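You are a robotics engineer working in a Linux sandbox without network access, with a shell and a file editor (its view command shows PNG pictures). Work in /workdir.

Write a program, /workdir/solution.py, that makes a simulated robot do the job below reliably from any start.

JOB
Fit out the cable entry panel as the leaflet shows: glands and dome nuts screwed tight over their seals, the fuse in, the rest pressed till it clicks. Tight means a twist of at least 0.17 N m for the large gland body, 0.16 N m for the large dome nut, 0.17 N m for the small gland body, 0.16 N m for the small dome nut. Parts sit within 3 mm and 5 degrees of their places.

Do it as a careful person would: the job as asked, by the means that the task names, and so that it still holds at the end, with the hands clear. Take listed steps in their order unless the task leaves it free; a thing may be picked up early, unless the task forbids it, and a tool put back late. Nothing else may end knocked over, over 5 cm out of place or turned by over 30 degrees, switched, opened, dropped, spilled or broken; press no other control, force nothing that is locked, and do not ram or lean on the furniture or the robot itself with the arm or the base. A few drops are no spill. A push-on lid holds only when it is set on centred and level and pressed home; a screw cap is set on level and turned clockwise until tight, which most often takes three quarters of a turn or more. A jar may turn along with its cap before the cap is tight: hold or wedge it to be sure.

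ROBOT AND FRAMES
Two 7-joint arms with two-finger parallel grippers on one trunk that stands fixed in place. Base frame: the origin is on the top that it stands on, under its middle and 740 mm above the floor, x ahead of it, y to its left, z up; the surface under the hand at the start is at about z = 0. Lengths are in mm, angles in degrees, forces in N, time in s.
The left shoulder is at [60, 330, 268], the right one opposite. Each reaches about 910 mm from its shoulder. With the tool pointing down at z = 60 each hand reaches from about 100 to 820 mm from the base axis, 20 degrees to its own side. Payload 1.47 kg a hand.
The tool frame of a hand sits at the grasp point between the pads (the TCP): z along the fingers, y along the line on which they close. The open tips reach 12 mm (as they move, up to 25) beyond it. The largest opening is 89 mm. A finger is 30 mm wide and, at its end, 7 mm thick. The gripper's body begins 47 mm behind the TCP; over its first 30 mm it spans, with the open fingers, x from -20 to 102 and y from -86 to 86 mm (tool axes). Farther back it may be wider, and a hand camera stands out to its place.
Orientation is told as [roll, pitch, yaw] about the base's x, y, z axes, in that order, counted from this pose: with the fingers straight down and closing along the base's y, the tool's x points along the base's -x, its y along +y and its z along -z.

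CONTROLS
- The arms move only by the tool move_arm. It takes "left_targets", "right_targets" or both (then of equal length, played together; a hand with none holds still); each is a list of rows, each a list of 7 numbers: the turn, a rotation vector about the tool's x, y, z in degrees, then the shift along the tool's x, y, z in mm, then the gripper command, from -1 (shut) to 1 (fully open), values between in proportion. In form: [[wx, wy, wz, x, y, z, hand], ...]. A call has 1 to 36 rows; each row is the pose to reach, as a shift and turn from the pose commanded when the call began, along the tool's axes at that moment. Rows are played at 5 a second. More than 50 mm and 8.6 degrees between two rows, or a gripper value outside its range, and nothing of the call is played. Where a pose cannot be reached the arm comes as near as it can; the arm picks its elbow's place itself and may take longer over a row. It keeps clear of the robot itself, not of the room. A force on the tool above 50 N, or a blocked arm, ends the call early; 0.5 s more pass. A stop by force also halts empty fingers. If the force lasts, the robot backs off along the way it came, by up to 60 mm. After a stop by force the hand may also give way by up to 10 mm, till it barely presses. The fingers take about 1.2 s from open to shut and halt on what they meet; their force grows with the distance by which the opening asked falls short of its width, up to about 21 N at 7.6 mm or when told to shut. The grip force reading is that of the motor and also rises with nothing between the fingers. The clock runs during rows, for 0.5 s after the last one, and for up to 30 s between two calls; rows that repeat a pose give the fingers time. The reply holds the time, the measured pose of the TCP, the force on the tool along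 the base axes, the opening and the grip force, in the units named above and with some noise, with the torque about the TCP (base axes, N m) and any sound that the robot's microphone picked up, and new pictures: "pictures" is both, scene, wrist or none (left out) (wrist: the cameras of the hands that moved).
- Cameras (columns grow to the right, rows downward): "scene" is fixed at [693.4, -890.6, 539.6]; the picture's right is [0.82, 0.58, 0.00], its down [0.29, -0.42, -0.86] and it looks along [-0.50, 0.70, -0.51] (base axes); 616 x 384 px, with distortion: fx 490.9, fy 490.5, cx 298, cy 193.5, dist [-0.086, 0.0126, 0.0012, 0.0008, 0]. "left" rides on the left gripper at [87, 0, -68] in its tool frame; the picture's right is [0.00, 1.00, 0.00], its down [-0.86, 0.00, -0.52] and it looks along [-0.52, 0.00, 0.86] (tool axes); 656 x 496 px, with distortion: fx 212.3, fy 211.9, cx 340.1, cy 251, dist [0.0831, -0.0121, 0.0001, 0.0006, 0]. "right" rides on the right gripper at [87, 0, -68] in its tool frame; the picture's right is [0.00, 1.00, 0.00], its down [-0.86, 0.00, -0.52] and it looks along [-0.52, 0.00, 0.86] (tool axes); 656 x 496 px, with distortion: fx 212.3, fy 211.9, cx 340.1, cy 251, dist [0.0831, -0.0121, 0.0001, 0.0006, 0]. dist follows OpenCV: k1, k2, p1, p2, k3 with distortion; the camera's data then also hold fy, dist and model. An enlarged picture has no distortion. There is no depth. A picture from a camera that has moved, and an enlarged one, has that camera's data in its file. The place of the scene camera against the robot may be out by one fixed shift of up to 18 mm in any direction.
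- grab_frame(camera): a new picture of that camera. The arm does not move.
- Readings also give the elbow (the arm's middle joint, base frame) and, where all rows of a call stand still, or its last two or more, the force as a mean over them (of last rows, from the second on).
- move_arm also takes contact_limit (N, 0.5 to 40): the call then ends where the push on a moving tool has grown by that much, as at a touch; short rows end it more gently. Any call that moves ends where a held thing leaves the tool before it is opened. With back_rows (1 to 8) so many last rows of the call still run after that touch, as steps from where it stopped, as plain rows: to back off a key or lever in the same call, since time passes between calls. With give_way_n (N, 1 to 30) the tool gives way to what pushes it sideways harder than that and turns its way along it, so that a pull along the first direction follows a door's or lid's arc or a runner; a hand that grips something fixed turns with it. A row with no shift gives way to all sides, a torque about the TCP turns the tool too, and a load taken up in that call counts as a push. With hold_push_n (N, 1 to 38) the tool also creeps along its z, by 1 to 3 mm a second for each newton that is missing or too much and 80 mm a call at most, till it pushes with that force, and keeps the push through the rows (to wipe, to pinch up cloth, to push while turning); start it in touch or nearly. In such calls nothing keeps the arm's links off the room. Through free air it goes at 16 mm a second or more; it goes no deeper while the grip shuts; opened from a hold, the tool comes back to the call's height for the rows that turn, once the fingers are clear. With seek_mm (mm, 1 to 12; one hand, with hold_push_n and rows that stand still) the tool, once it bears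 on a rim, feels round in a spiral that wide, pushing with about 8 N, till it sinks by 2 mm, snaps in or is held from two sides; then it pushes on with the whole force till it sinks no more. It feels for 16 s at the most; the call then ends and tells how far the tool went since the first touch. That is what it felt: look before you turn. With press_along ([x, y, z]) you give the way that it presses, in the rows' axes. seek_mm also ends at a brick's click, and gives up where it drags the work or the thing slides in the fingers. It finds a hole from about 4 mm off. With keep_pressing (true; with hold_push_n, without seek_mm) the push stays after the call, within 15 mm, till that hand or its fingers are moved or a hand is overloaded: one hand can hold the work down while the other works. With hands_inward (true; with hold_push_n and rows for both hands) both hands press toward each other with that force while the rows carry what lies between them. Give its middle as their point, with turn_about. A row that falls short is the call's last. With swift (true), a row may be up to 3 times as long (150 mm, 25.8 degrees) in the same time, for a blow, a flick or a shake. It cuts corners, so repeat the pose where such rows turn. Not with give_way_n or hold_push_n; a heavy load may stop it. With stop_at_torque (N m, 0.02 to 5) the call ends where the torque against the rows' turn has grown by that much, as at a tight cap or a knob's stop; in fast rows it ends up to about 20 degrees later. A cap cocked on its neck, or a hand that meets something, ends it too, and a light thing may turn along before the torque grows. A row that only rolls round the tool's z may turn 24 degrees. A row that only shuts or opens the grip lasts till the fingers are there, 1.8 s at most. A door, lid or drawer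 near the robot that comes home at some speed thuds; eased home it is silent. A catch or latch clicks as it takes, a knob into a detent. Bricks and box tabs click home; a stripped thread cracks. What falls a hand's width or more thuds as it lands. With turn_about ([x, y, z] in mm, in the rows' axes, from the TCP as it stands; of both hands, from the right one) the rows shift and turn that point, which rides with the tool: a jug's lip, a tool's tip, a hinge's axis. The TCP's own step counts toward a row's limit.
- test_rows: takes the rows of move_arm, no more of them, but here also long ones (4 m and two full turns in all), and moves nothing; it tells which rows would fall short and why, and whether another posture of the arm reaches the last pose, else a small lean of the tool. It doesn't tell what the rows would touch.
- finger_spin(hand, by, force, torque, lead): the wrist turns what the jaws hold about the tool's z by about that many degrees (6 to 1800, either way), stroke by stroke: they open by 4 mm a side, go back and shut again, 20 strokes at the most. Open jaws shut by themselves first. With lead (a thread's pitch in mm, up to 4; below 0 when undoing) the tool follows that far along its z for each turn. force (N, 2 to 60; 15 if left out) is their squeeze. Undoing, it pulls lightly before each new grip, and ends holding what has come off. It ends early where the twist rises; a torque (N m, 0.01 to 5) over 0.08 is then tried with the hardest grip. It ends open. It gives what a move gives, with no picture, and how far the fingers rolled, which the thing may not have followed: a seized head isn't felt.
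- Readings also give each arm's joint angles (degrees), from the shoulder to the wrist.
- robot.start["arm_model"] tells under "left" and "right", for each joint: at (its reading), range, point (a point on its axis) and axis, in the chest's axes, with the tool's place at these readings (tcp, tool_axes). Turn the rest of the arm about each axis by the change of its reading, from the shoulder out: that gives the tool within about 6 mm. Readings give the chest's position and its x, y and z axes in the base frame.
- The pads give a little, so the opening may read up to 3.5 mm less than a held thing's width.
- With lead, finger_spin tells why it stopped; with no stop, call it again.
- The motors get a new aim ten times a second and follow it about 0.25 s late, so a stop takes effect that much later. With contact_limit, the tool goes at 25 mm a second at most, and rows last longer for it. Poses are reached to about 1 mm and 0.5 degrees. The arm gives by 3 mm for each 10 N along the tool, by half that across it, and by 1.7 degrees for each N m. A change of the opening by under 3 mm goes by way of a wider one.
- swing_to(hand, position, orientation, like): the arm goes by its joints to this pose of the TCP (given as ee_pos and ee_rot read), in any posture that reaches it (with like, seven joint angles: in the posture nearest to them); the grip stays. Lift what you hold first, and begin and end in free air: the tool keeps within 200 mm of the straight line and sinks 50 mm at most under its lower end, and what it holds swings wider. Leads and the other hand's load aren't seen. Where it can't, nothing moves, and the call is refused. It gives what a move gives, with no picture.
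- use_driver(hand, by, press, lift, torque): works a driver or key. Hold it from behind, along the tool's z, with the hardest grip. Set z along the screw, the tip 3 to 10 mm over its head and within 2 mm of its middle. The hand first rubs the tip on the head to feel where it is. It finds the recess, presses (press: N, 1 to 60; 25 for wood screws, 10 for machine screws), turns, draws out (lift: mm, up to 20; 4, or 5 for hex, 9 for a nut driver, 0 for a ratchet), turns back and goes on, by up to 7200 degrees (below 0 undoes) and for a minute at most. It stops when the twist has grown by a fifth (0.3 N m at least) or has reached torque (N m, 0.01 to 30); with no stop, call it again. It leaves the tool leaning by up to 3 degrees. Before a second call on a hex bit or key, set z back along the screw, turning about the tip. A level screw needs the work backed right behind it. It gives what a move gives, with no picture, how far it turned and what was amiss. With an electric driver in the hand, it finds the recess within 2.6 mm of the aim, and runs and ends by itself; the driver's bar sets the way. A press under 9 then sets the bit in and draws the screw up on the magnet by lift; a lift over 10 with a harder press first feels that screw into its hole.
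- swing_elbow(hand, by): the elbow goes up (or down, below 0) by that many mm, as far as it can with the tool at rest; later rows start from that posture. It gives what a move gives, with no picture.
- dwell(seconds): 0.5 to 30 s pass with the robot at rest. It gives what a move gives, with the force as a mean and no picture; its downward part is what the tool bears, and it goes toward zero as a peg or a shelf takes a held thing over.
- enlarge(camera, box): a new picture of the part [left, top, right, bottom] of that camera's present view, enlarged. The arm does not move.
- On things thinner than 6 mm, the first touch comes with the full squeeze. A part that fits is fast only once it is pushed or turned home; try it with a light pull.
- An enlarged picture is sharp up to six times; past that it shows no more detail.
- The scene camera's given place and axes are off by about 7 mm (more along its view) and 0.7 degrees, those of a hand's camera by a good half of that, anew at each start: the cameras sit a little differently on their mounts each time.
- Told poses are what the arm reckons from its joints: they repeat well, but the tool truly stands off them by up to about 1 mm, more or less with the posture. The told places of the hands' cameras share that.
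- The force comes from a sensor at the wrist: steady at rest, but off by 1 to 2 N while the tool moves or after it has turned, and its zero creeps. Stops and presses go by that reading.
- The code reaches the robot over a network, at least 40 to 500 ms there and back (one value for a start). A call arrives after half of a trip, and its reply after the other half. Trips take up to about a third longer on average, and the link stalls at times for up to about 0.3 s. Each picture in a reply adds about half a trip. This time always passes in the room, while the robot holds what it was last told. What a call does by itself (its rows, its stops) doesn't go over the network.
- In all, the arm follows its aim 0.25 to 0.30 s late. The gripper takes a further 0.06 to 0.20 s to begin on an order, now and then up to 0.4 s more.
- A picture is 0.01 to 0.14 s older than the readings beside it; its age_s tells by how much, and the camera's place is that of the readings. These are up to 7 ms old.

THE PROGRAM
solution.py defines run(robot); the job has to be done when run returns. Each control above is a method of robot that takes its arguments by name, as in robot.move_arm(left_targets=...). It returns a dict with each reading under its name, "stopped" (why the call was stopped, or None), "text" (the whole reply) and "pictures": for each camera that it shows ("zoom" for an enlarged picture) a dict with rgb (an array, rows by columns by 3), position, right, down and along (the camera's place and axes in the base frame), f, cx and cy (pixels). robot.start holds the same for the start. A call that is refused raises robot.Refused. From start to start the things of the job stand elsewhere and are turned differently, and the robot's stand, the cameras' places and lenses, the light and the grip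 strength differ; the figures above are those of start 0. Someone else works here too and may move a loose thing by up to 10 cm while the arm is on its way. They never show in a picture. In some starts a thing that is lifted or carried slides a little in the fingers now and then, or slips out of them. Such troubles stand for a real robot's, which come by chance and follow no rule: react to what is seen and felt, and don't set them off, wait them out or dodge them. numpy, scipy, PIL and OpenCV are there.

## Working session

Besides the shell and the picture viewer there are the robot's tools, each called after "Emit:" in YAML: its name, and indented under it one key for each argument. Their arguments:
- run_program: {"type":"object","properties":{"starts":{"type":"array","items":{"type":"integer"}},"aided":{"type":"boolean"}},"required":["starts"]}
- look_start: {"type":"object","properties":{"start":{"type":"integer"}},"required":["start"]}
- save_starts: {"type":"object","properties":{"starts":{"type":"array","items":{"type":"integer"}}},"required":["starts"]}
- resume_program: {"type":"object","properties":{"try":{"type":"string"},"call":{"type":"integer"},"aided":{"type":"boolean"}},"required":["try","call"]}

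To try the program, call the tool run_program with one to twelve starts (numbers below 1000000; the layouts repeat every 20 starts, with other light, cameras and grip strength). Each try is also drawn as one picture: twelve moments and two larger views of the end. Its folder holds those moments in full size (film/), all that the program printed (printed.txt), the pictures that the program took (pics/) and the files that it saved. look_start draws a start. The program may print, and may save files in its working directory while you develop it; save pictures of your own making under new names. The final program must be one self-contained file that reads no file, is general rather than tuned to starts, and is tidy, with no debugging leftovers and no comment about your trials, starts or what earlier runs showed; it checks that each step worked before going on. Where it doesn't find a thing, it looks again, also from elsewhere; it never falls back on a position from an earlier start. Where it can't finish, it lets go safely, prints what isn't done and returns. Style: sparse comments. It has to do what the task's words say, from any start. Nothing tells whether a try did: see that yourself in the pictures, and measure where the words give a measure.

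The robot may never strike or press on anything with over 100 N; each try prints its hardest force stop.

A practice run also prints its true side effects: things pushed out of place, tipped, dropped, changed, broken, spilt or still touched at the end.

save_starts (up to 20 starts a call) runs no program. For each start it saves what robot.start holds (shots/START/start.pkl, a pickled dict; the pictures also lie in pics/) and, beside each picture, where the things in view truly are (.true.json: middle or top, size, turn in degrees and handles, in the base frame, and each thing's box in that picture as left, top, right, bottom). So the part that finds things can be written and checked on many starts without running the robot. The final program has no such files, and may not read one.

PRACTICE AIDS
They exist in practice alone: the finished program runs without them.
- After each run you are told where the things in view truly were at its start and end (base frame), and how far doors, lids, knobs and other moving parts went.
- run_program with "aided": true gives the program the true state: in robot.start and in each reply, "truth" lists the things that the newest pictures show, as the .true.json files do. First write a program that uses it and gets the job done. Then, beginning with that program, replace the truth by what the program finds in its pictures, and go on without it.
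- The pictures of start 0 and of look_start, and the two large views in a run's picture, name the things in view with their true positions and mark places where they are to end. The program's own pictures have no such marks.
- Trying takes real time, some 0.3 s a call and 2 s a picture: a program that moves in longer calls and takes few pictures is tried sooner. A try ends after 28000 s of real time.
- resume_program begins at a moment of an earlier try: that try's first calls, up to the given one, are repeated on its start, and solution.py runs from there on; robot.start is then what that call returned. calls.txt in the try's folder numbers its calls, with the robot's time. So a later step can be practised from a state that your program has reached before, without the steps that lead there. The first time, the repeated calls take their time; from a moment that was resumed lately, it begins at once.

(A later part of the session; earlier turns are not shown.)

```bash
cd /workdir; ls; wc -l src/*; diff -rq src src_v1 && echo same
```

```text
dev
pics
runs
shots
solution.py
src
src_bak5
src_bak6
src_bak7
src_bak8
src_v1
start0
v
  121 src/a_base.py
  130 src/b_view.py
  143 src/c_panel.py
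  182 src/d_shape.py
   49 src/e_parts.py
   86 src/f_room.py
  170 src/g_arm.py
  144 src/g_table.py
  197 src/h_cell.py
  645 src/i_job.py
   24 src/z_run.py
 1891 total
same
```

```bash
cd /workdir; cat src/a_base.py src/c_panel.py | head -330
```

```text
"""Fits out the cable entry panel: two glands, indicator, inlet, fuse holder, grommet, fuse and cap."""
from collections import namedtuple
from functools import cached_property
from itertools import chain

import cv2
import numpy as np
from scipy import ndimage
from scipy.optimize import least_squares
from scipy.spatial.transform import Rotation

UP = np.array([0.0, 0.0, 1.0])
DOWN = np.diag([-1.0, 1.0, -1.0])


class Trouble(Exception):
    pass


# ---------------------------------------------------------------- geometry

def wrap(angle, period=360.0):
    return (angle + period / 2) % period - period / 2


def turn(axes, angles):
    return Rotation.from_euler(axes, angles, degrees=True).as_matrix()


def spin(vector):
    return Rotation.from_rotvec(vector, degrees=True).as_matrix()


def spin_of(matrix):
    return Rotation.from_matrix(matrix).as_rotvec(degrees=True)


def unit(vectors):
    return vectors / (np.linalg.norm(vectors, axis=-1, keepdims=True) + 1e-12)


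def bearing(vector):
    return np.degrees(np.arctan2(vector[1], vector[0]))


class Pose(namedtuple("Pose", "p R")):
    def __call__(self, points):
        return np.asarray(points, float) @ self.R.T + self.p

    def __matmul__(self, other):
        return Pose(self(other.p), self.R @ other.R)

    def inverse(self):
        return Pose(-self.R.T @ self.p, self.R.T)

    def shifted(self, step):
        return Pose(self.p + step, self.R)

    def toward(self, other, share):
        return Pose(self.p + share * (other.p - self.p), self.R @ spin(share * spin_of(self.R.T @ other.R)))

    def apart(self, other):
        return np.linalg.norm(np.r_[other.p - self.p, spin_of(self.R.T @ other.R)])

    @property
    def yaw(self):
        return bearing(self.R[:, 1]) - 90

    @property
    def tilt(self):
        return np.degrees(np.arccos(np.clip(self.R[2, 2], -1, 1)))


def level(point, yaw=0.0):
    return Pose(np.array(point, float), turn("z", yaw))


def hanging(point, yaw):
    return Pose(np.array(point, float), turn("z", yaw) @ DOWN)


def leaning(angle):
    """Leans a hand about its closing line, toward the camera's side."""
    return Pose(np.zeros(3), turn("y", -angle))


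def polygon(radius, corners=40):
    angles = np.arange(corners) * 2 * np.pi / corners
    return radius * np.c_[np.cos(angles), np.sin(angles)]


def rectangle(x, y):
    return np.array([[x, y], [-x, y], [-x, -y], [x, -y]], float)


def keyed(x, y, chamfer):
    return np.array([[x, y - chamfer], [x - chamfer, y], [chamfer - x, y], [-x, y - chamfer], [-x, -y], [x, -y]])


def at_height(outline, z):
    return np.c_[outline, np.full(len(outline), float(z))]


def along(starts, ends, spacing):
    """Evenly spaced points on line segments, with each one's direction and segment."""
    counts = np.maximum(1, np.round(np.linalg.norm(ends - starts, axis=1) / spacing)).astype(int)
    index = np.repeat(np.arange(len(starts)), counts)
    share = (np.arange(len(index)) - (np.cumsum(counts) - counts)[index] + 0.5) / counts[index]
    return starts[index] + share[:, None] * (ends - starts)[index], unit(ends - starts)[index], index


def around(ring, spacing):
    return along(ring, np.roll(ring, -1, axis=0), spacing)[:2]


def peak_of(values):
    return np.unravel_index(values.argmax(), values.shape)


def grid(*axes):
    return np.stack(np.meshgrid(*axes, indexing="ij"), -1).reshape(-1, len(axes))


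# ---------------------------------------------------------------- panel and leaflet

PANEL_TOP = 45.0
HOLES = {
    "M32": ((-85, 4), polygon(15.6)),
    "M25": ((-18, 4), polygon(12.3)),
    "ON": ((38, 28), polygon(8.0)),
    "230 V": ((92, 28), keyed(14.05, 9.95, 6.0)),
    "FUSE": ((38, -22), polygon(6.6)),
    "DATA": ((92, -24), polygon(10.95)),
}
BOARD = np.array([[210, 0, 0], [210, 135, 265], [-210, 135, 265], [-210, 0, 0]], float)


def panel_rims(holes, spacing=1.5):
    """Edge points of the panel's top face, with the metal on their right."""
    rims = [around(at_height(HOLES[name][1] + HOLES[name][0], 0), spacing) for name in holes]
    starts, ends = np.array([[[-120, 60, 0], [120, -60, 0]], [[120, 60, 0], [-120, -60, 0]]], float)
    rims.append(along(starts, ends, 3 * spacing)[:2])
    return [np.vstack(column) for column in zip(*rims)]


def spread_out(points, poses):
    """Points of a model under each of many poses (x, y, yaw)."""
    x, y, yaw = poses.T[..., None]
    flat = (points[:, 0] + 1j * points[:, 1]) * np.exp(1j * np.radians(yaw)) + x + 1j * y
    return np.stack([flat.real, flat.imag, np.broadcast_to(points[:, 2], flat.shape)], -1)


def panel_scores(views, poses):
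    inner, outer = [], []
    for centre, outline in HOLES.values():
        radius = np.linalg.norm(outline, axis=1)
        inner.append(centre + polygon(0.45 * radius.min(), 6))
        outer.append(centre + polygon(radius.max() + 5, 6))
    for side in (-1, 1):
        inner.append(np.c_[np.linspace(-100, 100, 6), np.full(6, 66 * side)])
        outer.append(np.c_[np.linspace(-100, 100, 6), np.full(6, 54 * side)])
    points = spread_out(at_height(np.vstack(inner + outer), PANEL_TOP), poses)
    scores = []
    for view in views:
        red = view.at(np.log(view.rgb[..., 0] + 6), points).reshape(len(poses), 2, -1, 6)
        step = red[:, 1].min(2) - red[:, 0].mean(2)
        scores.append(np.nan_to_num(np.clip(step / 0.4, -0.5, 1)).mean(1))
    return np.max(scores, axis=0)


def find_panel(views):
    """Tries the hole pattern in every direction from each yellow patch that may be a clamp."""
    best, best_score = None, 0.55
    yaws = np.arange(-180, 180, 2.0)
    heading = np.c_[np.cos(np.radians(yaws)), np.sin(np.radians(yaws))]
    for view in views:
        light, red, blue = np.moveaxis(view.tones, 2, 0)
        yellow = (blue < -0.4) & (red > 0.05) & (red < 0.55) & (light > -0.6)
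        _, _, stats, centres = cv2.connectedComponentsWithStats(yellow.astype(np.uint8))
        for area, centre in zip(stats[1:, 4], centres[1:]):
            clamp = view.cast(centre, PANEL_TOP + 4)[0]
            if not 150 < area * view.pixel_size(clamp) ** 2 < 3000 or np.linalg.norm(clamp) > 1000:
                continue
            poses = np.vstack([np.c_[clamp[:2] + 142 * end * heading, yaws] for end in (-1, 1)])
            nudges = grid([-4, -2, 0, 2, 4], [-4, -2, 0, 2, 4], [-1, 0, 1])
            poses = (poses[np.argsort(-panel_scores([view], poses))[:3], None] + nudges).reshape(-1, 3)
            scores = panel_scores([view], poses)
            if scores.max() > best_score:
                best, best_score = poses[scores.argmax()], scores.max()
    trace("panel", best, best_score)
    return None if best is None else level([*best[:2], PANEL_TOP], best[2])


def hides_wall(points, tangents, pose, view):
    """Rim points behind which the sheet's own thickness does not show."""
    return (np.cross(UP, tangents) * unit(pose.inverse()(view.pose.p) - points)).sum(1) < 0.12


def calibrate(views, panel):
    """The hand camera's mount error and the panel's pose, from views taken all round."""
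    points, tangents = panel_rims(HOLES)
    centres = at_height([centre for centre, _ in HOLES.values()], 0)

    def pose_of(x):
        return level([x[7], x[8], PANEL_TOP], x[9])

    def model(x, view):
        def place(x, points):
            view.remount(x[:7])
            return pose_of(x)(points)
        keep = hides_wall(points, tangents, pose_of(x), view)
        return points[keep], tangents[keep], place

    guess = np.r_[np.zeros(7), panel.p[:2], panel.yaw]
    spread = np.array([5, 5, 5, 0.7, 0.7, 0.7, 0.2, 15, 15, 4])
    poses = guess[7:] + grid(np.arange(-22, 23, 2), np.arange(-22, 23, 2), np.arange(-3, 4))
    sightings = []
    for view in views:
        view.remount(guess[:7])
        scores = panel_scores([view], poses)
        if scores.max() > 0.6:
            *place, yaw = poses[scores > scores.max() - 0.03].mean(0)
            sightings.append((view, view.project(level([*place, PANEL_TOP], yaw)(centres))))

    def misses(x):
        pixels = [(view.project(model(x, view)[2](x, centres)) - seen) * view.pixel_size(panel.p)
                  for view, seen in sightings]
        return np.nan_to_num(np.r_[np.ravel(pixels) / 3, (x - guess) / spread])

    start = least_squares(misses, guess, loss="soft_l1", x_scale=spread).x
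    x, support = align(views, model, guess, spread, (4, 3, 2, 1, 0.6, 0.6), start)
    trace("calibration", x, support)
    return x[:7], pose_of(x), support


def find_leaflet(views, panel):
    """The pose of the leaflet's lower edge: a white sheet leaning away from the panel."""
    u = np.linspace(-190, 190, 9)
    v = np.linspace(0.08, 0.5, 4)[:, None]
    inner = np.vstack([np.c_[u, np.full(9, 5), np.full(9, 10)]] +
                      [v * BOARD[1] * [0, 1, 1] + [side * 198, 0, 0] for side in (-1, 1)])
    outer = np.vstack([np.c_[u, np.full(9, -12), np.zeros(9)]] +
                      [v * BOARD[1] * [0, 1, 1] + [side * 224, 0, 0] for side in (-1, 1)])
    papers = [view.matter * np.clip(view.tones[..., 0] / 0.2 + 0.5, 0, 1) for view in views]

    def best_of(poses, blur):
        points = spread_out(np.vstack([inner, outer]), poses)
        total = 0
        for view, paper in zip(views, papers):
            seen = view.at(cv2.GaussianBlur(paper, (0, 0), blur), points)
            total = total + np.nan_to_num(seen[:, :len(inner)] - seen[:, len(inner):]).mean(1)
        return poses[np.argsort(-total)[:5]], total.max() / len(views)

    places = grid(np.arange(-300, 301, 25), np.arange(80, 400, 12), np.arange(-42, 43, 6))
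    poses, _ = best_of(np.c_[panel(at_height(places[:, :2], 0))[:, :2], places[:, 2] + panel.yaw], 3)
    nudges = grid(np.arange(-15, 16, 5), np.arange(-15, 16, 5), np.arange(-4, 5, 2))
    poses, score = best_of((poses[:, None] + nudges).reshape(-1, 3), 2)
    if score < 0.15:
        return None
    points, tangents = along(BOARD[[3, 0, 2]], BOARD[[0, 1, 3]], 8)[:2]
    x, _ = align(views, lambda x, view: (points, tangents, lambda x, p: level([x[0], x[1], 0], x[2])(p)),
                 poses[0], [8, 8, 2], (10, 6, 4))
    trace("leaflet", x, score)
    return level([x[0], x[1], 0], x[2])
```

```bash
cd /workdir; cat src/d_shape.py src/e_parts.py src/f_room.py
```

```text
# ---------------------------------------------------------------- shapes

class Solid:
    """The convex body between two rings of corners that run anticlockwise."""

    def __init__(self, low, high):
        self.low, self.high = low, high
        self.sides = unit(np.cross(np.roll(low, -1, axis=0) - low, high - low))
        axis = unit(high.mean(0) - low.mean(0))
        self.normals = np.vstack([self.sides, axis, -axis])
        self.offsets = (self.normals * np.vstack([low, high[0], low[0]])).sum(1)

    def hides(self, points, eye, margin):
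        room = self.offsets + margin - points @ self.normals.T
        rate = (eye - points) @ self.normals.T
        share = room / np.where(rate == 0, 1e-9, rate)
        return np.where(rate >= 0, share, 1).min(1) > np.maximum(np.where(rate < 0, share, 0).max(1), 0)


def in_sight(points, eye, solids, margin):
    hidden = np.zeros(len(points), bool)
    for solid in solids:
        hidden |= solid.hides(points, eye, margin)
    return ~hidden


def lathe(*profile):
    rings = [at_height(polygon(radius), z) for z, radius in profile]
    return [Solid(low, high) for low, high in zip(rings, rings[1:]) if high[0, 2] > low[0, 2]]


def prism(low, high, outline):
    return [Solid(at_height(outline, low), at_height(outline, high))]


def hexagon(across_flats):
    return polygon(across_flats / np.sqrt(3), 6)


class Shape:
    """A stack of solids standing on z = 0, with the rims of its openings. Period is its symmetry in degrees."""

    def __init__(self, solids, rims=(), period=0):
        self.solids, self.period = solids, period
        self.corners = np.vstack([np.vstack([solid.low, solid.high]) for solid in solids])
        self.height, self.radius = self.corners[:, 2].max(), np.linalg.norm(self.corners[:, :2], axis=1).max()
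        self.spacing = min(1.5, self.radius / 8)
        rings = {ring.tobytes(): ring for solid in solids for ring in (solid.low, solid.high)}
        creases = [around(ring, self.spacing) for ring in rings.values()]
        creases += [along(s.low, s.high, self.spacing)[:2] for s in solids if len(s.low) < 10]
        self.creases = [np.vstack(column) for column in zip(*creases)]
        self.surface = np.vstack([self.creases[0]] + [along(solid.low, solid.high, 1.5)[0] for solid in solids])
        self.rims = [around(at_height(polygon(rim) if np.isscalar(rim) else rim, z), self.spacing) for z, rim in rims]
        volumes = [np.ptp(solid.low[:, :2], axis=0).prod() * (solid.high - solid.low)[0, 2] for solid in solids]
        self.middle = np.average([(solid.low + solid.high)[0, 2] / 2 for solid in solids], weights=volumes) * UP

    def outline(self, eye):
        """The edge points that an eye sees, and their tangents."""
        edges = [self.creases]
        for solid in self.solids:
            facing = (solid.sides * (eye - solid.low)).sum(1) > 0
            limb = facing != np.roll(facing, 1)
            if len(solid.low) >= 10 and limb.any():
                edges.append(along(solid.low[limb], solid.high[limb], self.spacing)[:2])
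        points, tangents = (np.vstack(column) for column in zip(*edges))
        keep = in_sight(points, eye, self.solids, -0.05)
        keep &= np.linalg.norm(np.cross(tangents, unit(eye - points)), axis=1) > 0.35
        rims = [rim for rim in self.rims if (eye[2] > self.height if rim[0][0, 2] else eye[2] < 0)]
        return [np.vstack(column) for column in zip((points[keep], tangents[keep]), *rims)]

    def toppled(self):
        """The ways other than upright in which it can lie on a level floor, each tipped about the y axis."""
        rests = []
        for roll in (0, 90, 180, 270) if self.period == 360 else (90,):
            side = (self.corners - self.middle) @ turn("z", roll).T[:, ::2]
            hull = cv2.convexHull(side.round(1).astype(np.float32))[:, 0].astype(float)
            for start, end in zip(hull, np.roll(hull, -1, axis=0)):
                length, way = np.linalg.norm(end - start), unit(end - start)
                tilt = round(bearing(way)) % 360
                if length > 4 and -2 < -start @ way < length + 2 and (0 < tilt < 180 or (tilt, roll) == (180, 90)):
                    rests.append(self.resting(turn("zy", [roll, tilt])))
        return rests

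    def resting(self, turned):
        """Its pose, turned like this, with its middle over the origin and its lowest corner on z = 0."""
        return Pose(-(turned @ self.middle) * [1, 1, 0] - (self.corners @ turned[2]).min() * UP, turned)

    def visible(self, pose, view):
        points, tangents = self.outline(pose.inverse()(view.pose.p))
        keep = in_sight(pose(points), view.pose.p, view.screens, 0.4)
        return points[keep], tangents[keep]

    def across(self, angle):
        """Its width between jaws that are turned against it by this angle."""
        return np.ptp(self.corners @ turn("z", angle)[:, 1])

    def placed(self, pose):
        return [Solid(pose(solid.low), pose(solid.high)) for solid in self.solids]

    def box(self, pose, margin):
        side = self.radius + margin
        return pose(grid([-side, side], [-side, side], [-margin / 2, self.height + margin / 2]))


def standing_out(shape, pose, view):
    """1 if there is matter all along the inside of the shape's silhouette and bare table all along the outside."""
    mask = np.zeros(view.size[::-1], np.uint8)
    for solid in shape.placed(pose):
        pixels = np.nan_to_num(view.project(np.vstack([solid.low, solid.high])))
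        cv2.fillConvexPoly(mask, cv2.convexHull(np.clip(pixels, -3000, 3000).astype(np.int32)), 1)
    depths = (cv2.distanceTransform(side, cv2.DIST_L2, 5) * view.pixel_size(pose.p) for side in (mask, 1 - mask))
    inner, outer = (view.matter[(depth > 0.5) & (depth < 2.5)] for depth in depths)
    return inner.sum() / max(inner.size, 1) - outer.sum() / max(outer.size, 1)


def slopes_of(view, point, blur):
    """The picture's slopes along its rows and columns, after a blur of so many mm at the point."""
    sigma = blur / view.pixel_size(point)
    smooth = cv2.GaussianBlur(view.rgb, (0, 0), sigma)
    gain = 2.5 * np.hypot(sigma, 1) / 8 / np.sqrt(smooth.mean(2, keepdims=True) + 10)
    return [cv2.Sobel(smooth, -1, *order) * gain.astype(np.float32) for order in ((1, 0), (0, 1))]


def edginess(x, y, cos, sin):
    """How much these slopes look like an edge with that normal."""
    across, lengthwise = (np.linalg.norm(slope, axis=-1) for slope in (x * cos + y * sin, y * cos - x * sin))
    return np.nan_to_num(np.tanh(across / 2) - np.tanh(lengthwise / 2))


def search(shape, views, poses, shifts, blur):
    """Among the poses, each moved by each of the shifts, the one whose outline best lies on edges."""
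    scores = np.zeros((len(poses), len(shifts)))
    for view in views:
        slopes = slopes_of(view, poses[0].p, blur)
        for row, pose in zip(scores, poses):
            points, tangents = (array[::2] for array in shape.visible(pose, view))
            if len(points) < 5:
                continue
            normals = unit(view.project(pose(points + 0.1 * tangents)) - view.project(pose(points))) @ [[0, -1], [1, 0]]
            pixels = view.project(pose(points) + shifts[:, None])
            row += edginess(*(view.sample(slope, pixels) for slope in slopes), normals[:, :1], normals[:, 1:]).mean(1)
    pose, shift = peak_of(scores)
    return poses[pose].shifted(shifts[shift]), scores.max() / len(views)


def hunt(shape, views, turns, places, blur=1.4):
    """A rough search for the shape in many turns with its middle at many places. Gives poses, best first."""
    centre, scores = places.mean(0), np.zeros((len(turns), len(places)), np.float32)
    poses = [Pose(centre - R @ shape.middle, R) for R in turns]
    for view in views:
        slopes = slopes_of(view, centre, blur)
        maps = np.pad([edginess(*slopes, np.cos(k * np.pi / 12), np.sin(k * np.pi / 12)) for k in range(12)], 1)[1:-1]
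        spots = np.nan_to_num(view.project(places)).astype(np.float32).T[..., None] + 1.5
        scales = (view.pixel_size(centre) / view.pixel_size(places)).astype(np.float32)[:, None]
        for row, pose in zip(scores, poses):
            points, tangents = shape.outline(pose.inverse()(view.pose.p))
            points, tangents = (array[::len(points) // 50 + 1] for array in (points, tangents))
            pixels = np.nan_to_num(view.project(pose(points)))
            normals = np.nan_to_num(view.project(pose(points + 0.1 * tangents)) - pixels) @ [[0, -1], [1, 0]]
            x, y = spots + scales * (pixels - view.project(centre)).astype(np.float32).T[:, None]
            x, y = (np.clip(axis.astype(np.int32), 0, size + 1) for axis, size in zip((x, y), view.size))
            row += maps[np.round(bearing(normals.T) / 15).astype(int) % 12, y, x].mean(1)
    return [poses[k].shifted(places[scores[k].argmax()] - centre) for k in np.argsort(-scores.max(1))]


def refine(shape, views, guess, spread, reaches=(1.5, 1, 0.6, 0.4), frame=None, start=None):
    """Fits a shape's pose. Spread is the doubt about the guess: three shifts and three turns of the frame."""
    frame = guess if frame is None else frame

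    def pose_of(x):
        return frame @ Pose(x[:3], spin(x[3:])) @ frame.inverse() @ guess

    def model(x, view):
        return *shape.visible(pose_of(x), view), lambda x, points: pose_of(x)(points)

    if start is not None:
        step = frame.inverse() @ start @ guess.inverse() @ frame
        start = np.r_[step.p, spin_of(step.R)]
    x, support = align(views, model, np.zeros(6), spread, reaches, start)
    return pose_of(x), support


# ---------------------------------------------------------------- the parts

def gland_body(thread, flats, neck, bore):
    solids = lathe((0, thread), (8, thread)) + prism(8, 18, hexagon(flats)) + lathe((18, neck), (30, neck))
    return Shape(solids, [(30, bore), (0, bore - 2.5)], 60)


def dome_nut(flats, bore):
    solids = prism(0, 13, hexagon(flats)) + lathe((13, flats / 2), (16.4, flats / 2), (20.7, flats / 2 - 4.1))
    return Shape(solids, [(20.7, bore + 0.7), (20, bore), (0, flats / 2 - 2.7)], 60)


def seal(radius, bore):
    return Shape(lathe((0, radius), (20.5, radius), (22, radius - 1.5)), [(21, bore)])


def inlet():
    corner = np.array([[18, 12], [16, 14]])
    flange = np.vstack([corner, corner[::-1] * [-1, 1], -corner, corner[::-1] * [1, -1]])
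    pins = [(25, rectangle(1.1, 2) + centre) for centre in ([-7, -2], [7, -2], [0, 2])]
    return Shape(prism(0, 17, keyed(13.7, 9.6, 6)) + prism(17, 27, flange), [(27, keyed(12.5, 8.3, 5))] + pins, 360)


INDICATOR = Shape(lathe((0, 7.7), (20, 7.7), (20, 11), (28, 11), (28, 9.1), (35, 8.8)))
HOLDER = Shape(lathe((0, 6.3), (20, 6.3), (20, 10), (30.7, 10)), [(30.2, 3.4)])
GROMMET = Shape(lathe((0, 10.7), (7, 10.7), (7, 15), (15, 15), (17, 13)), [(17, 6.9), (16, 5.9)])
FUSE = Shape(lathe((0, 3.1), (31.5, 3.1)))
CAP = Shape(lathe((0, 7.9), (13.2, 7.9), (14, 7.1)), [(0, 3.4)])

# Tips: how far above its foot a part is gripped. Entry, seat: its foot's height at the opening and when home.
Part = namedtuple("Part", "name kind shape tone tips hole entry seat")
REVERSIBLE = ("seal", "fuse")
BLACK, GREY = (-0.55, 0, 0), (0.45, 0, 0)
PARTS = [
    Part("large gland body", "body", gland_body(15.3, 37, 15.8, 12.7), BLACK, 10.5, "M32", 45, 37),
    Part("small gland body", "body", gland_body(12, 30, 12.2, 9.1), GREY, 10.5, "M25", 45, 37),
    Part("red gland seal", "seal", seal(12.4, 7.9), (-0.1, 0.75, -0.25), 15.5, "M32", 68, 55),
    Part("blue gland seal", "seal", seal(8.9, 4.4), (0, -0.5, 0.45), 15.5, "M25", 68, 55),
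    Part("large dome nut", "nut", dome_nut(37, 8.6), BLACK, 3, "M32", 77, 62),
    Part("small dome nut", "nut", dome_nut(30, 5.0), GREY, 3, "M25", 77, 62),
    Part("green indicator", "snap", INDICATOR, (-0.3, -1.15, -0.6), 22.5, "ON", 45, 25),
    Part("mains inlet", "snap", inlet(), BLACK, 19.5, "230 V", 45, 29.5),
    Part("fuse holder", "snap", HOLDER, (-0.25, 0.25, -0.14), 23, "FUSE", 45, 25),
    Part("white grommet", "snap", GROMMET, (0.6, 0, 0), 9.5, "DATA", 45, 38),
    Part("fuse", "fuse", FUSE, GREY, 24, "FUSE", 56, 34),
    Part("fuse cap", "cap", CAP, (0.1, 0.5, -0.6), 3.5, "FUSE", 63, 56),
]


# ---------------------------------------------------------------- clearance

Box = namedtuple("Box", "pose half rounding")


def block(pose, low, high, rounding=0.0):
    low, high = np.array(low, float), np.array(high, float)
    return Box(pose @ level((low + high) / 2), (high - low) / 2, rounding)


def column(pose, radius, height):
    return block(pose, [-radius, -radius, 0], [radius, radius, height], radius)


def solid_of(box):
    return Solid(*(box.pose(at_height(rectangle(*box.half[:2]), side * box.half[2])) for side in (-1, 1)))


def distance(box, points):
    """From each point to the box; below 0 inside."""
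    pose, half, rounding = box
    x, y, z = np.moveaxis(np.abs((points - pose.p) @ pose.R) - half + [rounding, rounding, 0], -1, 0)
    side = np.hypot(np.maximum(x, 0), np.maximum(y, 0)) + np.minimum(np.maximum(x, y), 0) - rounding
    return np.hypot(np.maximum(side, 0), np.maximum(z, 0)) + np.minimum(np.maximum(side, z), 0)


def skin(low, high, spacing):
    counts = 2 + (np.subtract(high, low) / spacing).astype(int)
    points = grid(*map(np.linspace, low, high, counts))
    return points[(np.isclose(points, low) | np.isclose(points, high)).any(1)]


def tip_reach(opening):
    """How far the finger tips stand out beyond the TCP."""
    return np.sqrt(55.0 ** 2 - (opening / 2 - 8.935) ** 2) - 30.04


def finger_blocks(opening):
    """Opposite corners of the boxes that make up both fingers, in tool axes."""
    tip, y = tip_reach(opening), opening / 2
    half = [([-15, y, tip - 18], [15, y + 7.5, tip]), ([-15, y, tip - 48], [15, y + 15, tip - 18]),
            ([-15, y, tip - 100], [15, y + 41, tip - 48])]
    return half + [([a[0], -b[1], a[2]], [b[0], -a[1], b[2]]) for a, b in half]


HAND_BODY = np.vstack([skin([-38, -60, -170], [38, 60, -70], 26), skin([66, -18, -92], [108, 18, -47], 19),
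                       skin([-45, -45, -290], [45, 45, -195], 46)])
# The wrist stands out 76 mm to one side of the hand's axis. This takes in the sides and the camera's side.
WRIST = skin([-45, -120, -290], [45, 120, -200], 25)
GROUND = block(level([0, 0, 0]), [-2000, -2000, -50], [2000, 2000, 0])
TRUNK = [
    column(level([0, 0, 0]), 47, 86),
    block(level([0, 0, 0]), [-118, -31, 80], [78, 31, 106]),
    column(Pose(100 * UP, turn("y", -14)), 22, 700),
    column(level([60, 330, 0]), 66, 330),
    column(level([60, -330, 0]), 66, 330),
    column(level([0, 335, 0]), 48, 90),
    column(level([0, -335, 0]), 48, 90),
]


def hand_points(opening):
    fingers = [skin(low, high, [4, 4, 9] if high[2] > 0 else [8, 8, 16]) for low, high in finger_blocks(opening)]
    return np.vstack(fingers + [HAND_BODY])


def fixture_boxes(panel):
    boxes = [block(panel, [-135, -60, -45], [135, 60, 0]), block(panel, [-157, -56, -45], [157, 56, -1]),
             block(panel, [-184, -13, -45], [184, 13, -36])]
    for end in (-1, 1):
        clamp = panel @ level([143 * end, 0, 0])
        boxes += [block(clamp, [-18, -15, 0], [18, 15, 4.5]), column(clamp @ level([4 * end, 0, 0]), 6, 9)]
    return boxes


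def leaflet_boxes(leaflet):
    sheet = leaflet @ Pose(np.zeros(3), turn("x", -27))
    return [block(sheet, [-213, -2, 0], [213, 172, 299]), block(leaflet, [-900, 290, 0], [900, 400, 900])]


def clearances(boxes, poses, points):
    """The least distance of the hand's points from each box (rows) in each pose (columns)."""
    cloud = np.stack([pose(points) for pose in poses])
    return np.array([distance(box, cloud).min(1) for box in boxes])
```

```bash
cd /workdir; cat src/g_table.py src/h_cell.py
```

```text
# ---------------------------------------------------------------- what stands on the table

CELL = 2.0
RACK = Shape(prism(0, 16, rectangle(60, 20)), period=180)
SOCKETS = ([-40, 0, 4], [0, 0, 4], [40, 0, 4])


class Thing:
    """A loose thing as seen from high up, with the parts that it has turned out not to be."""

    def __init__(self, foot, radius, tone, doubt, stray=False):
        self.foot, self.radius, self.tone, self.doubt, self.stray = foot, radius, tone, doubt, stray
        self.racked = 0 < foot[2] < 10
        self.is_not = set()

    def box(self):
        return column(level(self.foot), self.radius + 3, 37 if self.racked or self.stray else 32)

    def unlike(self, part):
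        colour = tone_gap(self.tone, part.tone)
        size = 0 if self.racked else abs(self.radius - 0.45 * part.shape.across(0)) / 6
        standing = colour + size + (self.racked != (part.shape.height > 30.5))
        # A thing that was not there before may have fallen and lie in any way.
        return self.doubt + (min(standing, 0.5 + min(colour, 3) / 2) if self.stray else standing)


def tone_gap(a, b):
    return np.linalg.norm(np.subtract(a, b) / [0.5, 0.25, 0.25])


def rack_box(rack):
    return block(rack, [-60, -20, 0], [60, 20, 15.8])


def shroud(box):
    """Points all round a box."""
    ring = polygon(1, 24) @ turn("z", 7.5)[:2, :2]
    ring = box.rounding * ring + np.sign(ring) * (box.half[:2] - box.rounding)
    return box.pose(np.vstack([at_height(ring, z) for z in np.linspace(-1, 1, 12) * box.half[2]]))


def blind(view, boxes):
    """A picture that is NaN where the boxes are in the way, and 0 elsewhere."""
    mask = np.zeros(view.size[::-1], np.uint8)
    for box in boxes:
        pixels = view.project(shroud(box))
        pixels = pixels[np.isfinite(pixels).all(1)]
        if len(pixels) > 2:
            cv2.fillConvexPoly(mask, cv2.convexHull(np.clip(pixels, -3000, 3000).astype(np.int32)), 1)
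    return np.where(cv2.dilate(mask, np.ones((3, 3))), np.nan, 0).astype(np.float32)


def disc(radius):
    return cv2.getStructuringElement(cv2.MORPH_ELLIPSE, (2 * round(radius / CELL) + 1,) * 2)


def find_rack(taken, places):
    """The block with three sockets: the best match of its rectangle in the map of taken places."""
    offsets = at_height(grid(*[np.arange(-37, 38) * CELL] * 2), 0)
    best, best_score = None, 0.6
    for yaw in np.arange(0, 180, 3.0):
        gap = distance(block(level([0, 0, 0], yaw), [-60, -20, -99], [60, 20, 99]), offsets).reshape(75, 75)
        inside, border = gap < -1, (gap > 1) & (gap < 11)
        scores = cv2.filter2D(taken, -1, (inside / inside.sum() - border / border.sum()).astype(np.float32))
        if scores.max() > best_score:
            best, best_score = level(places[peak_of(scores)] * [1, 1, 0], yaw), scores.max()
    trace("rack", best, best_score)
    return best


def table_map(middle, z):
    steps = np.arange(-500, 501, CELL)
    return at_height(grid(middle[0] + steps, middle[1] + steps), z).reshape(len(steps), len(steps), 3)


def take_stock(views, boxes, middle):
    """Carves away all places where some view shows bare table. Returns the rack and the things that are left."""
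    places = table_map(middle, 10)
    blinds = [blind(view, boxes + view.fingers) for view in views]
    seen = np.array([view.at(view.matter + mask, places) for view, mask in zip(views, blinds)])
    taken = np.nan_to_num(np.fmin.reduce(seen)) > 0.4
    taken &= (np.linalg.norm(places - middle, axis=2) < 500) & (places[..., 0] > -90)
    for box in boxes:
        taken[taken] = distance(box, places[taken]) > 3
    taken = ndimage.binary_fill_holes(cv2.morphologyEx(taken.astype(np.uint8), cv2.MORPH_CLOSE, disc(4)))
    tones = [view.tones + mask[..., None] for view, mask in zip(views, blinds)]

    def thing_at(foot, radius, z):
        points = foot + at_height(np.vstack([polygon(0.55 * radius, 12), polygon(0.8 * radius, 12)]), z)
        samples = np.vstack([view.at(tone, points) for view, tone in zip(views, tones)] + [np.zeros(3)])
        doubt = max(0.0, np.linalg.norm(foot - middle) - 380, 20 - foot[0]) / 60
        return Thing(foot, radius, np.nanmedian(samples, axis=0), doubt)

    things = []
    rack = find_rack(taken.astype(np.float32), places)
    if rack is not None:
        things += [thing_at(rack(socket), radius, 30) for socket, radius in zip(SOCKETS, (8, 3, 8))]
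        taken &= distance(rack_box(rack), places) > 5
    depth = cv2.GaussianBlur(ndimage.distance_transform_edt(taken) * CELL, (0, 0), 1)
    while depth.max() > 4 and len(things) < 60:
        peak = peak_of(depth)
        radius, reach = depth[peak] + 0.7, np.linalg.norm(places - places[peak], axis=2)
        centre = places[(reach < radius + 4) & taken].mean(0)
        things.append(thing_at(centre * [1, 1, 0], radius, 12))
        depth[reach < radius + 9] = 0
    return rack, things


def patches(maps, places, floor, views):
    """Things where all of the maps, or all but one or two, show something."""
    lowest = np.sort(maps, axis=0)[:3]
    signal = cv2.GaussianBlur(np.nansum(lowest, axis=0) / np.maximum(np.isfinite(lowest).sum(0), 2), (0, 0), 1.5)
    things = []
    while signal.max() > 0.35 and len(things) < 6:
        near = np.linalg.norm(places - places[peak_of(signal)], axis=2) < 28
        centre = np.average(places[near], axis=0, weights=signal[near] ** 3)
        ring = centre + at_height(polygon(3, 6), 0)
        samples = np.vstack([view.at(view.tones, ring) for view in views] + [np.zeros(3)])
        things.append(Thing(np.r_[centre[:2], floor], 16, np.nanmedian(samples, axis=0), 1.5 - signal.max(), True))
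        signal[np.linalg.norm(places - centre, axis=2) < 32] = 0
    return things


def flat_things(views, boxes, middle):
    """What may lie on the table and is too low to be carved out."""
    places = table_map(middle, 3)
    maps = np.array([view.at(view.matter + blind(view, boxes + view.fingers), places) for view in views])
    maps[:, (np.linalg.norm(places - middle, axis=2) > 450) | (places[..., 0] < 0)] = 0
    return patches(maps, places, 0, views)


def things_on(panel, views, first_views, boxes):
    """What may lie on the panel, going by pictures from the same places that were taken while it was bare."""
    places = panel(at_height(grid(np.arange(-80, 81) * CELL, np.arange(-30, 31) * CELL), 6)).reshape(161, 61, 3)
    maps = [np.full(places.shape[:2], np.nan)]
    for view, first in zip(views, first_views):
        if view.pose.apart(first.pose) < 6:
            tones = view.tones + blind(view, boxes + view.fingers)[..., None]
            change = view.at(tones, places) - first.at(first.tones, places)
            change -= np.median(np.nan_to_num(change), axis=(0, 1))
            maps.append(np.clip(np.linalg.norm(change, axis=2) / 0.3, 0, 1))
    return patches(np.array(maps), places, PANEL_TOP, views)


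# ---------------------------------------------------------------- the work place

MAX_TWIST = 165.0
SURVEY = [(430, -10, 0), (430, -55, 0), (430, -90, 0), (430, 35, 0)]


class Cell:
    """The working arm with what it knows of its surroundings."""

    def __init__(self, robot):
        self.robot = robot
        self.arm = self.panel = self.leaflet = self.rack = None
        self.things, self.fitted, self.first_views, self.tried = [], [], [], []

    def fixtures(self):
        return TRUNK + fixture_boxes(self.panel) + leaflet_boxes(self.leaflet)

    def boxes(self, without=None):
        """All obstacles, but for one loose thing or what is fitted in one hole."""
        boxes = self.fixtures() + [thing.box() for thing in self.things if thing is not without]
        boxes += [column(pose, part.shape.radius, part.shape.height)
                  for part, pose in self.fitted if part.hole != without]
        return boxes if self.rack is None else boxes + [rack_box(self.rack)]

    def look(self, points, without=None):
        """A close-up of the points that knows what may hide them."""
        view = self.arm.close_up(points)
        boxes = view.fingers + ([] if self.rack is None else [rack_box(self.rack)])
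        view.screens = [solid_of(box) for box in boxes + fixture_boxes(self.panel.shifted(-0.6 * UP))[:2]]
        for part, pose in self.fitted:
            if part is not without and np.linalg.norm(pose.p - points.mean(0)) < 90:
                view.screens += part.shape.placed(pose)
        return view

    def handiest(self, hands, *limits, **options):
        return [hands[k] for k in self.ranking(hands, *limits, **options)]

    def ranking(self, hands, opening, without=None, twist=None, least=0.3, costs=0):
        """Which hand poses leave room all round, in order of how much, and of how little the wrist must turn."""
        arm, boxes, points = self.arm, self.boxes(without) + [GROUND], hand_points(opening)
        gaps = np.min([clearances(boxes, [hand.shifted(z * UP) for hand in hands], points) for z in (0, 40, 90)], 0)
        twists = np.array([arm.twist(hand) for hand in hands])
        wrists = np.array([np.linalg.norm((hand([0, 0, -280]) - arm.shoulder)[:2]) for hand in hands])
        cost = (np.clip(8 - gaps[:-1], 0, None) ** 2).sum(0) + np.clip(215 - wrists, 0, None) / 3
        cost += [abs(180 - hand.tilt) / 10 for hand in hands]
        cost += np.abs(twists - (arm.wound() if twist is None else twist)) / 40
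        cost += np.clip(np.abs(twists) - 135, 0, None) / 5 if twist is None else 0
        # The robot itself refuses what would touch its own body.
        possible = (gaps[len(TRUNK):].min(0) > least) & (np.abs(twists) <= MAX_TWIST) & (wrists > 183)
        for old in self.tried:
            possible &= [np.linalg.norm(hand.p - old.p) > 15 or abs(wrap(hand.yaw - old.yaw, 180)) > 25
                         for hand in hands]
        return [k for k in np.argsort(cost + costs) if possible[k]]

    def routes(self, goal):
        """Ways to a pose, lowest first: up, across straight or in an arc, and down."""
        arm = self.arm
        ends = arm.aim, goal
        twists = arm.wound(), arm.twist(goal)
        leans = [hanging(pose.p, pose.yaw).inverse() @ pose for pose in ends]
        radii = [np.linalg.norm((pose.p - arm.shoulder)[:2]) for pose in ends]
        lowest = max(pose.p[2] for pose in ends)
        shares = np.linspace(0, 1, 200)

        def between(first, last):
            return np.linspace(first, last, len(shares))

        angles = np.radians(between(*(arm.azimuth(pose.p) for pose in ends)))
        outward = np.c_[np.cos(angles), np.sin(angles)]
        ways = [between(arm.aim.p, goal.p)[:, :2] - arm.shoulder[:2]]
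        ways += [(between(*radii) - pull * np.sin(np.pi * shares))[:, None] * outward for pull in (0, 70, 140, -90)]
        for z in [lowest] + [z for z in (125, 150, 190, 250, 330) if z > lowest + 10]:
            for way in ways:
                if np.linalg.norm(way, axis=1).min() < min(*radii, 230) - 15:
                    continue
                turns = np.hypot(np.diff(bearing(way.T) + between(*twists)), leans[0].apart(leans[1]) / len(shares))
                lengths = np.linalg.norm(np.diff(way, axis=0), axis=1)
                cost = np.r_[0, np.cumsum(np.maximum(lengths / 45, turns / 8) + 1e-6)]
                across = [arm.posed(arm.shoulder + [*(np.interp(share, shares, axis) for axis in way.T), z],
                                    np.interp(share, [0, 1], twists)) @ leans[0].toward(leans[1], share)
                          for share in np.interp(np.linspace(0, cost[-1], int(cost[-1]) + 2), cost, shares)]
                up = arm.line(across[0]) if z > arm.aim.p[2] + 3 else []
                down = arm.line(goal, start=across[-1]) if z > goal.p[2] + 0.01 else []
                yield up, across[1:], down

    def way_to(self, goal, load=None, onward=None):
        """The first clear way to the goal from which the arm can also go on straight to the onward pose."""
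        arm, boxes = self.arm, self.boxes() + [GROUND]
        points = hand_points(arm.opening) if load is None else np.vstack([hand_points(arm.opening), load])
        ends = clearances(boxes, [arm.aim, goal], points).min(1)
        margins = np.minimum(12.0, ends - 0.25 * np.abs(ends) - 0.5)
        sequel = [] if onward is None else arm.line(onward, start=goal)
        refusals = 0
        for up, across, down in self.routes(goal):
            poses = up + across + down
            between = [a.toward(b, 0.5) for a, b in zip([arm.aim] + poses, poses)]
            if (clearances(boxes, poses + between, points).min(1) >= margins).all():
                if arm.reaches(poses + sequel):
                    trace("  way to", goal.p, arm.twist(goal), "at", across[0].p[2])
                    return poses
                refusals += 1
                if refusals > 5:
                    break
        trace("  no way to", goal.p, arm.twist(goal), refusals)
        return None

    def travel(self, goal, onward=None):
        way = self.way_to(goal, onward=onward)
        return way is not None and self.arm.glide(way)

    def straighten(self):
        """Lifts the hand high. If leaning it has left the arm in a twisted posture, that is undone."""
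        arm = self.arm
        if arm.aim.p[2] < 335:
            arm.lift(340 - arm.aim.p[2], 45)
        if arm.is_contorted():
            any(arm.swing(arm.point_at(430, azimuth, 360)) for azimuth in (arm.azimuth(arm.aim.p), -10 * arm.sign))

    def overhead(self, radius, azimuth, twist):
        """Swings high above everything to a survey pose and takes a picture."""
        arm = self.arm
        self.straighten()
        goal = arm.posed(arm.point_at(radius, arm.sign * azimuth, 340), twist)
        for up, across, down in self.routes(goal):
            if arm.reaches(up + across + down):
                arm.glide(up + across + down)
                break
        return arm.picture()

    def choose_arm(self):
        """Takes the arm nearer to the panel and lifts the other out of the way."""
        arms = [Arm(self.robot, side) for side in ("left", "right")]
        panel = find_panel([View(picture) for picture in self.robot.start["pictures"].values()])
        for arm in arms:
            arm.go(Pose(np.r_[arm.aim.p[:2], 380.0], arm.aim.R))
        for twist in (0, 90, -90):
            if panel is None:
                for arm in arms:
                    arm.roll(arm.wound() - twist, rest=1)
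                scene = View(self.robot.grab_frame(camera="scene")["pictures"]["scene"])
                panel = find_panel([arm.picture() for arm in arms] + [scene])
        if panel is None:
            raise Trouble("the panel was not found")
        self.arm, idle = sorted(arms, key=lambda arm: np.linalg.norm(panel.p - arm.shoulder))
        outward = unit((idle.aim.p - idle.shoulder) * [1, 1, 0])
        idle.go(Pose(idle.shoulder + 330 * outward + 780 * UP, spin(90 * np.cross(outward, UP)) @ idle.aim.R))

    def get_bearings(self):
        """Finds panel and leaflet and calibrates the hand camera on the panel's holes."""
        arm = self.arm
        arm.jaws(0)
        views = [self.overhead(*pose) for pose in SURVEY]
        arm.lens.table = np.median([view.table_colour() for view in views], axis=0)
        for view in views:
            view.table = arm.lens.table
        for extra in ((360, -30, 90), (360, -30, -90), None):
            self.panel = find_panel(views)
            if self.panel is not None:
                arm.mount, self.panel, support = calibrate(views, self.panel)
                self.leaflet = find_leaflet(views, self.panel)
                if self.leaflet is not None and support > 0.4:
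                    break
            if extra is None:
                raise Trouble("the panel and the leaflet could not be made out")
            views.append(self.overhead(*extra))
        corners = self.panel(at_height(rectangle(118, 68), 0))
        for z in (135, 170):
            near = []
            for twist in (-135, -45, 45, 135):
                goal = arm.posed(self.panel.p, twist)
                if self.travel(arm.posed(np.r_[goal([-50, 0, 0])[:2], z], twist)):
                    near.append(arm.close_up(corners))
            arm.mount, self.panel, support = calibrate(views + near, self.panel)
            if len(near) > 2 and support > 0.6:
                for view in views:
                    view.remount(arm.mount)
                self.first_views = views
                self.rack, self.things = take_stock(views, self.fixtures(), self.panel.p)
                return
        raise Trouble("the hand camera could not be calibrated")

    def survey(self, poses):
        """Takes stock anew. Returns further places where something may have fallen."""
        self.straighten()
        self.arm.jaws(0)
        views = [self.overhead(*pose) for pose in poses]
        known, self.things, self.rack = self.things, [], None
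        on_panel = things_on(self.panel, views, self.first_views, self.boxes()[len(self.fixtures()):])
        self.rack, self.things = take_stock(views, self.boxes(), self.panel.p)
        for thing in self.things:
            new = all(old.stray or np.linalg.norm(old.foot - thing.foot) > 8 for old in known)
            thing.stray = new and not thing.racked
        suspects = on_panel + flat_things(views, self.boxes(), self.panel.p)
        trace("stock", len(self.things), [(thing.foot.round(), round(thing.doubt, 1)) for thing in self.things + suspects if thing.stray])
        return suspects
```

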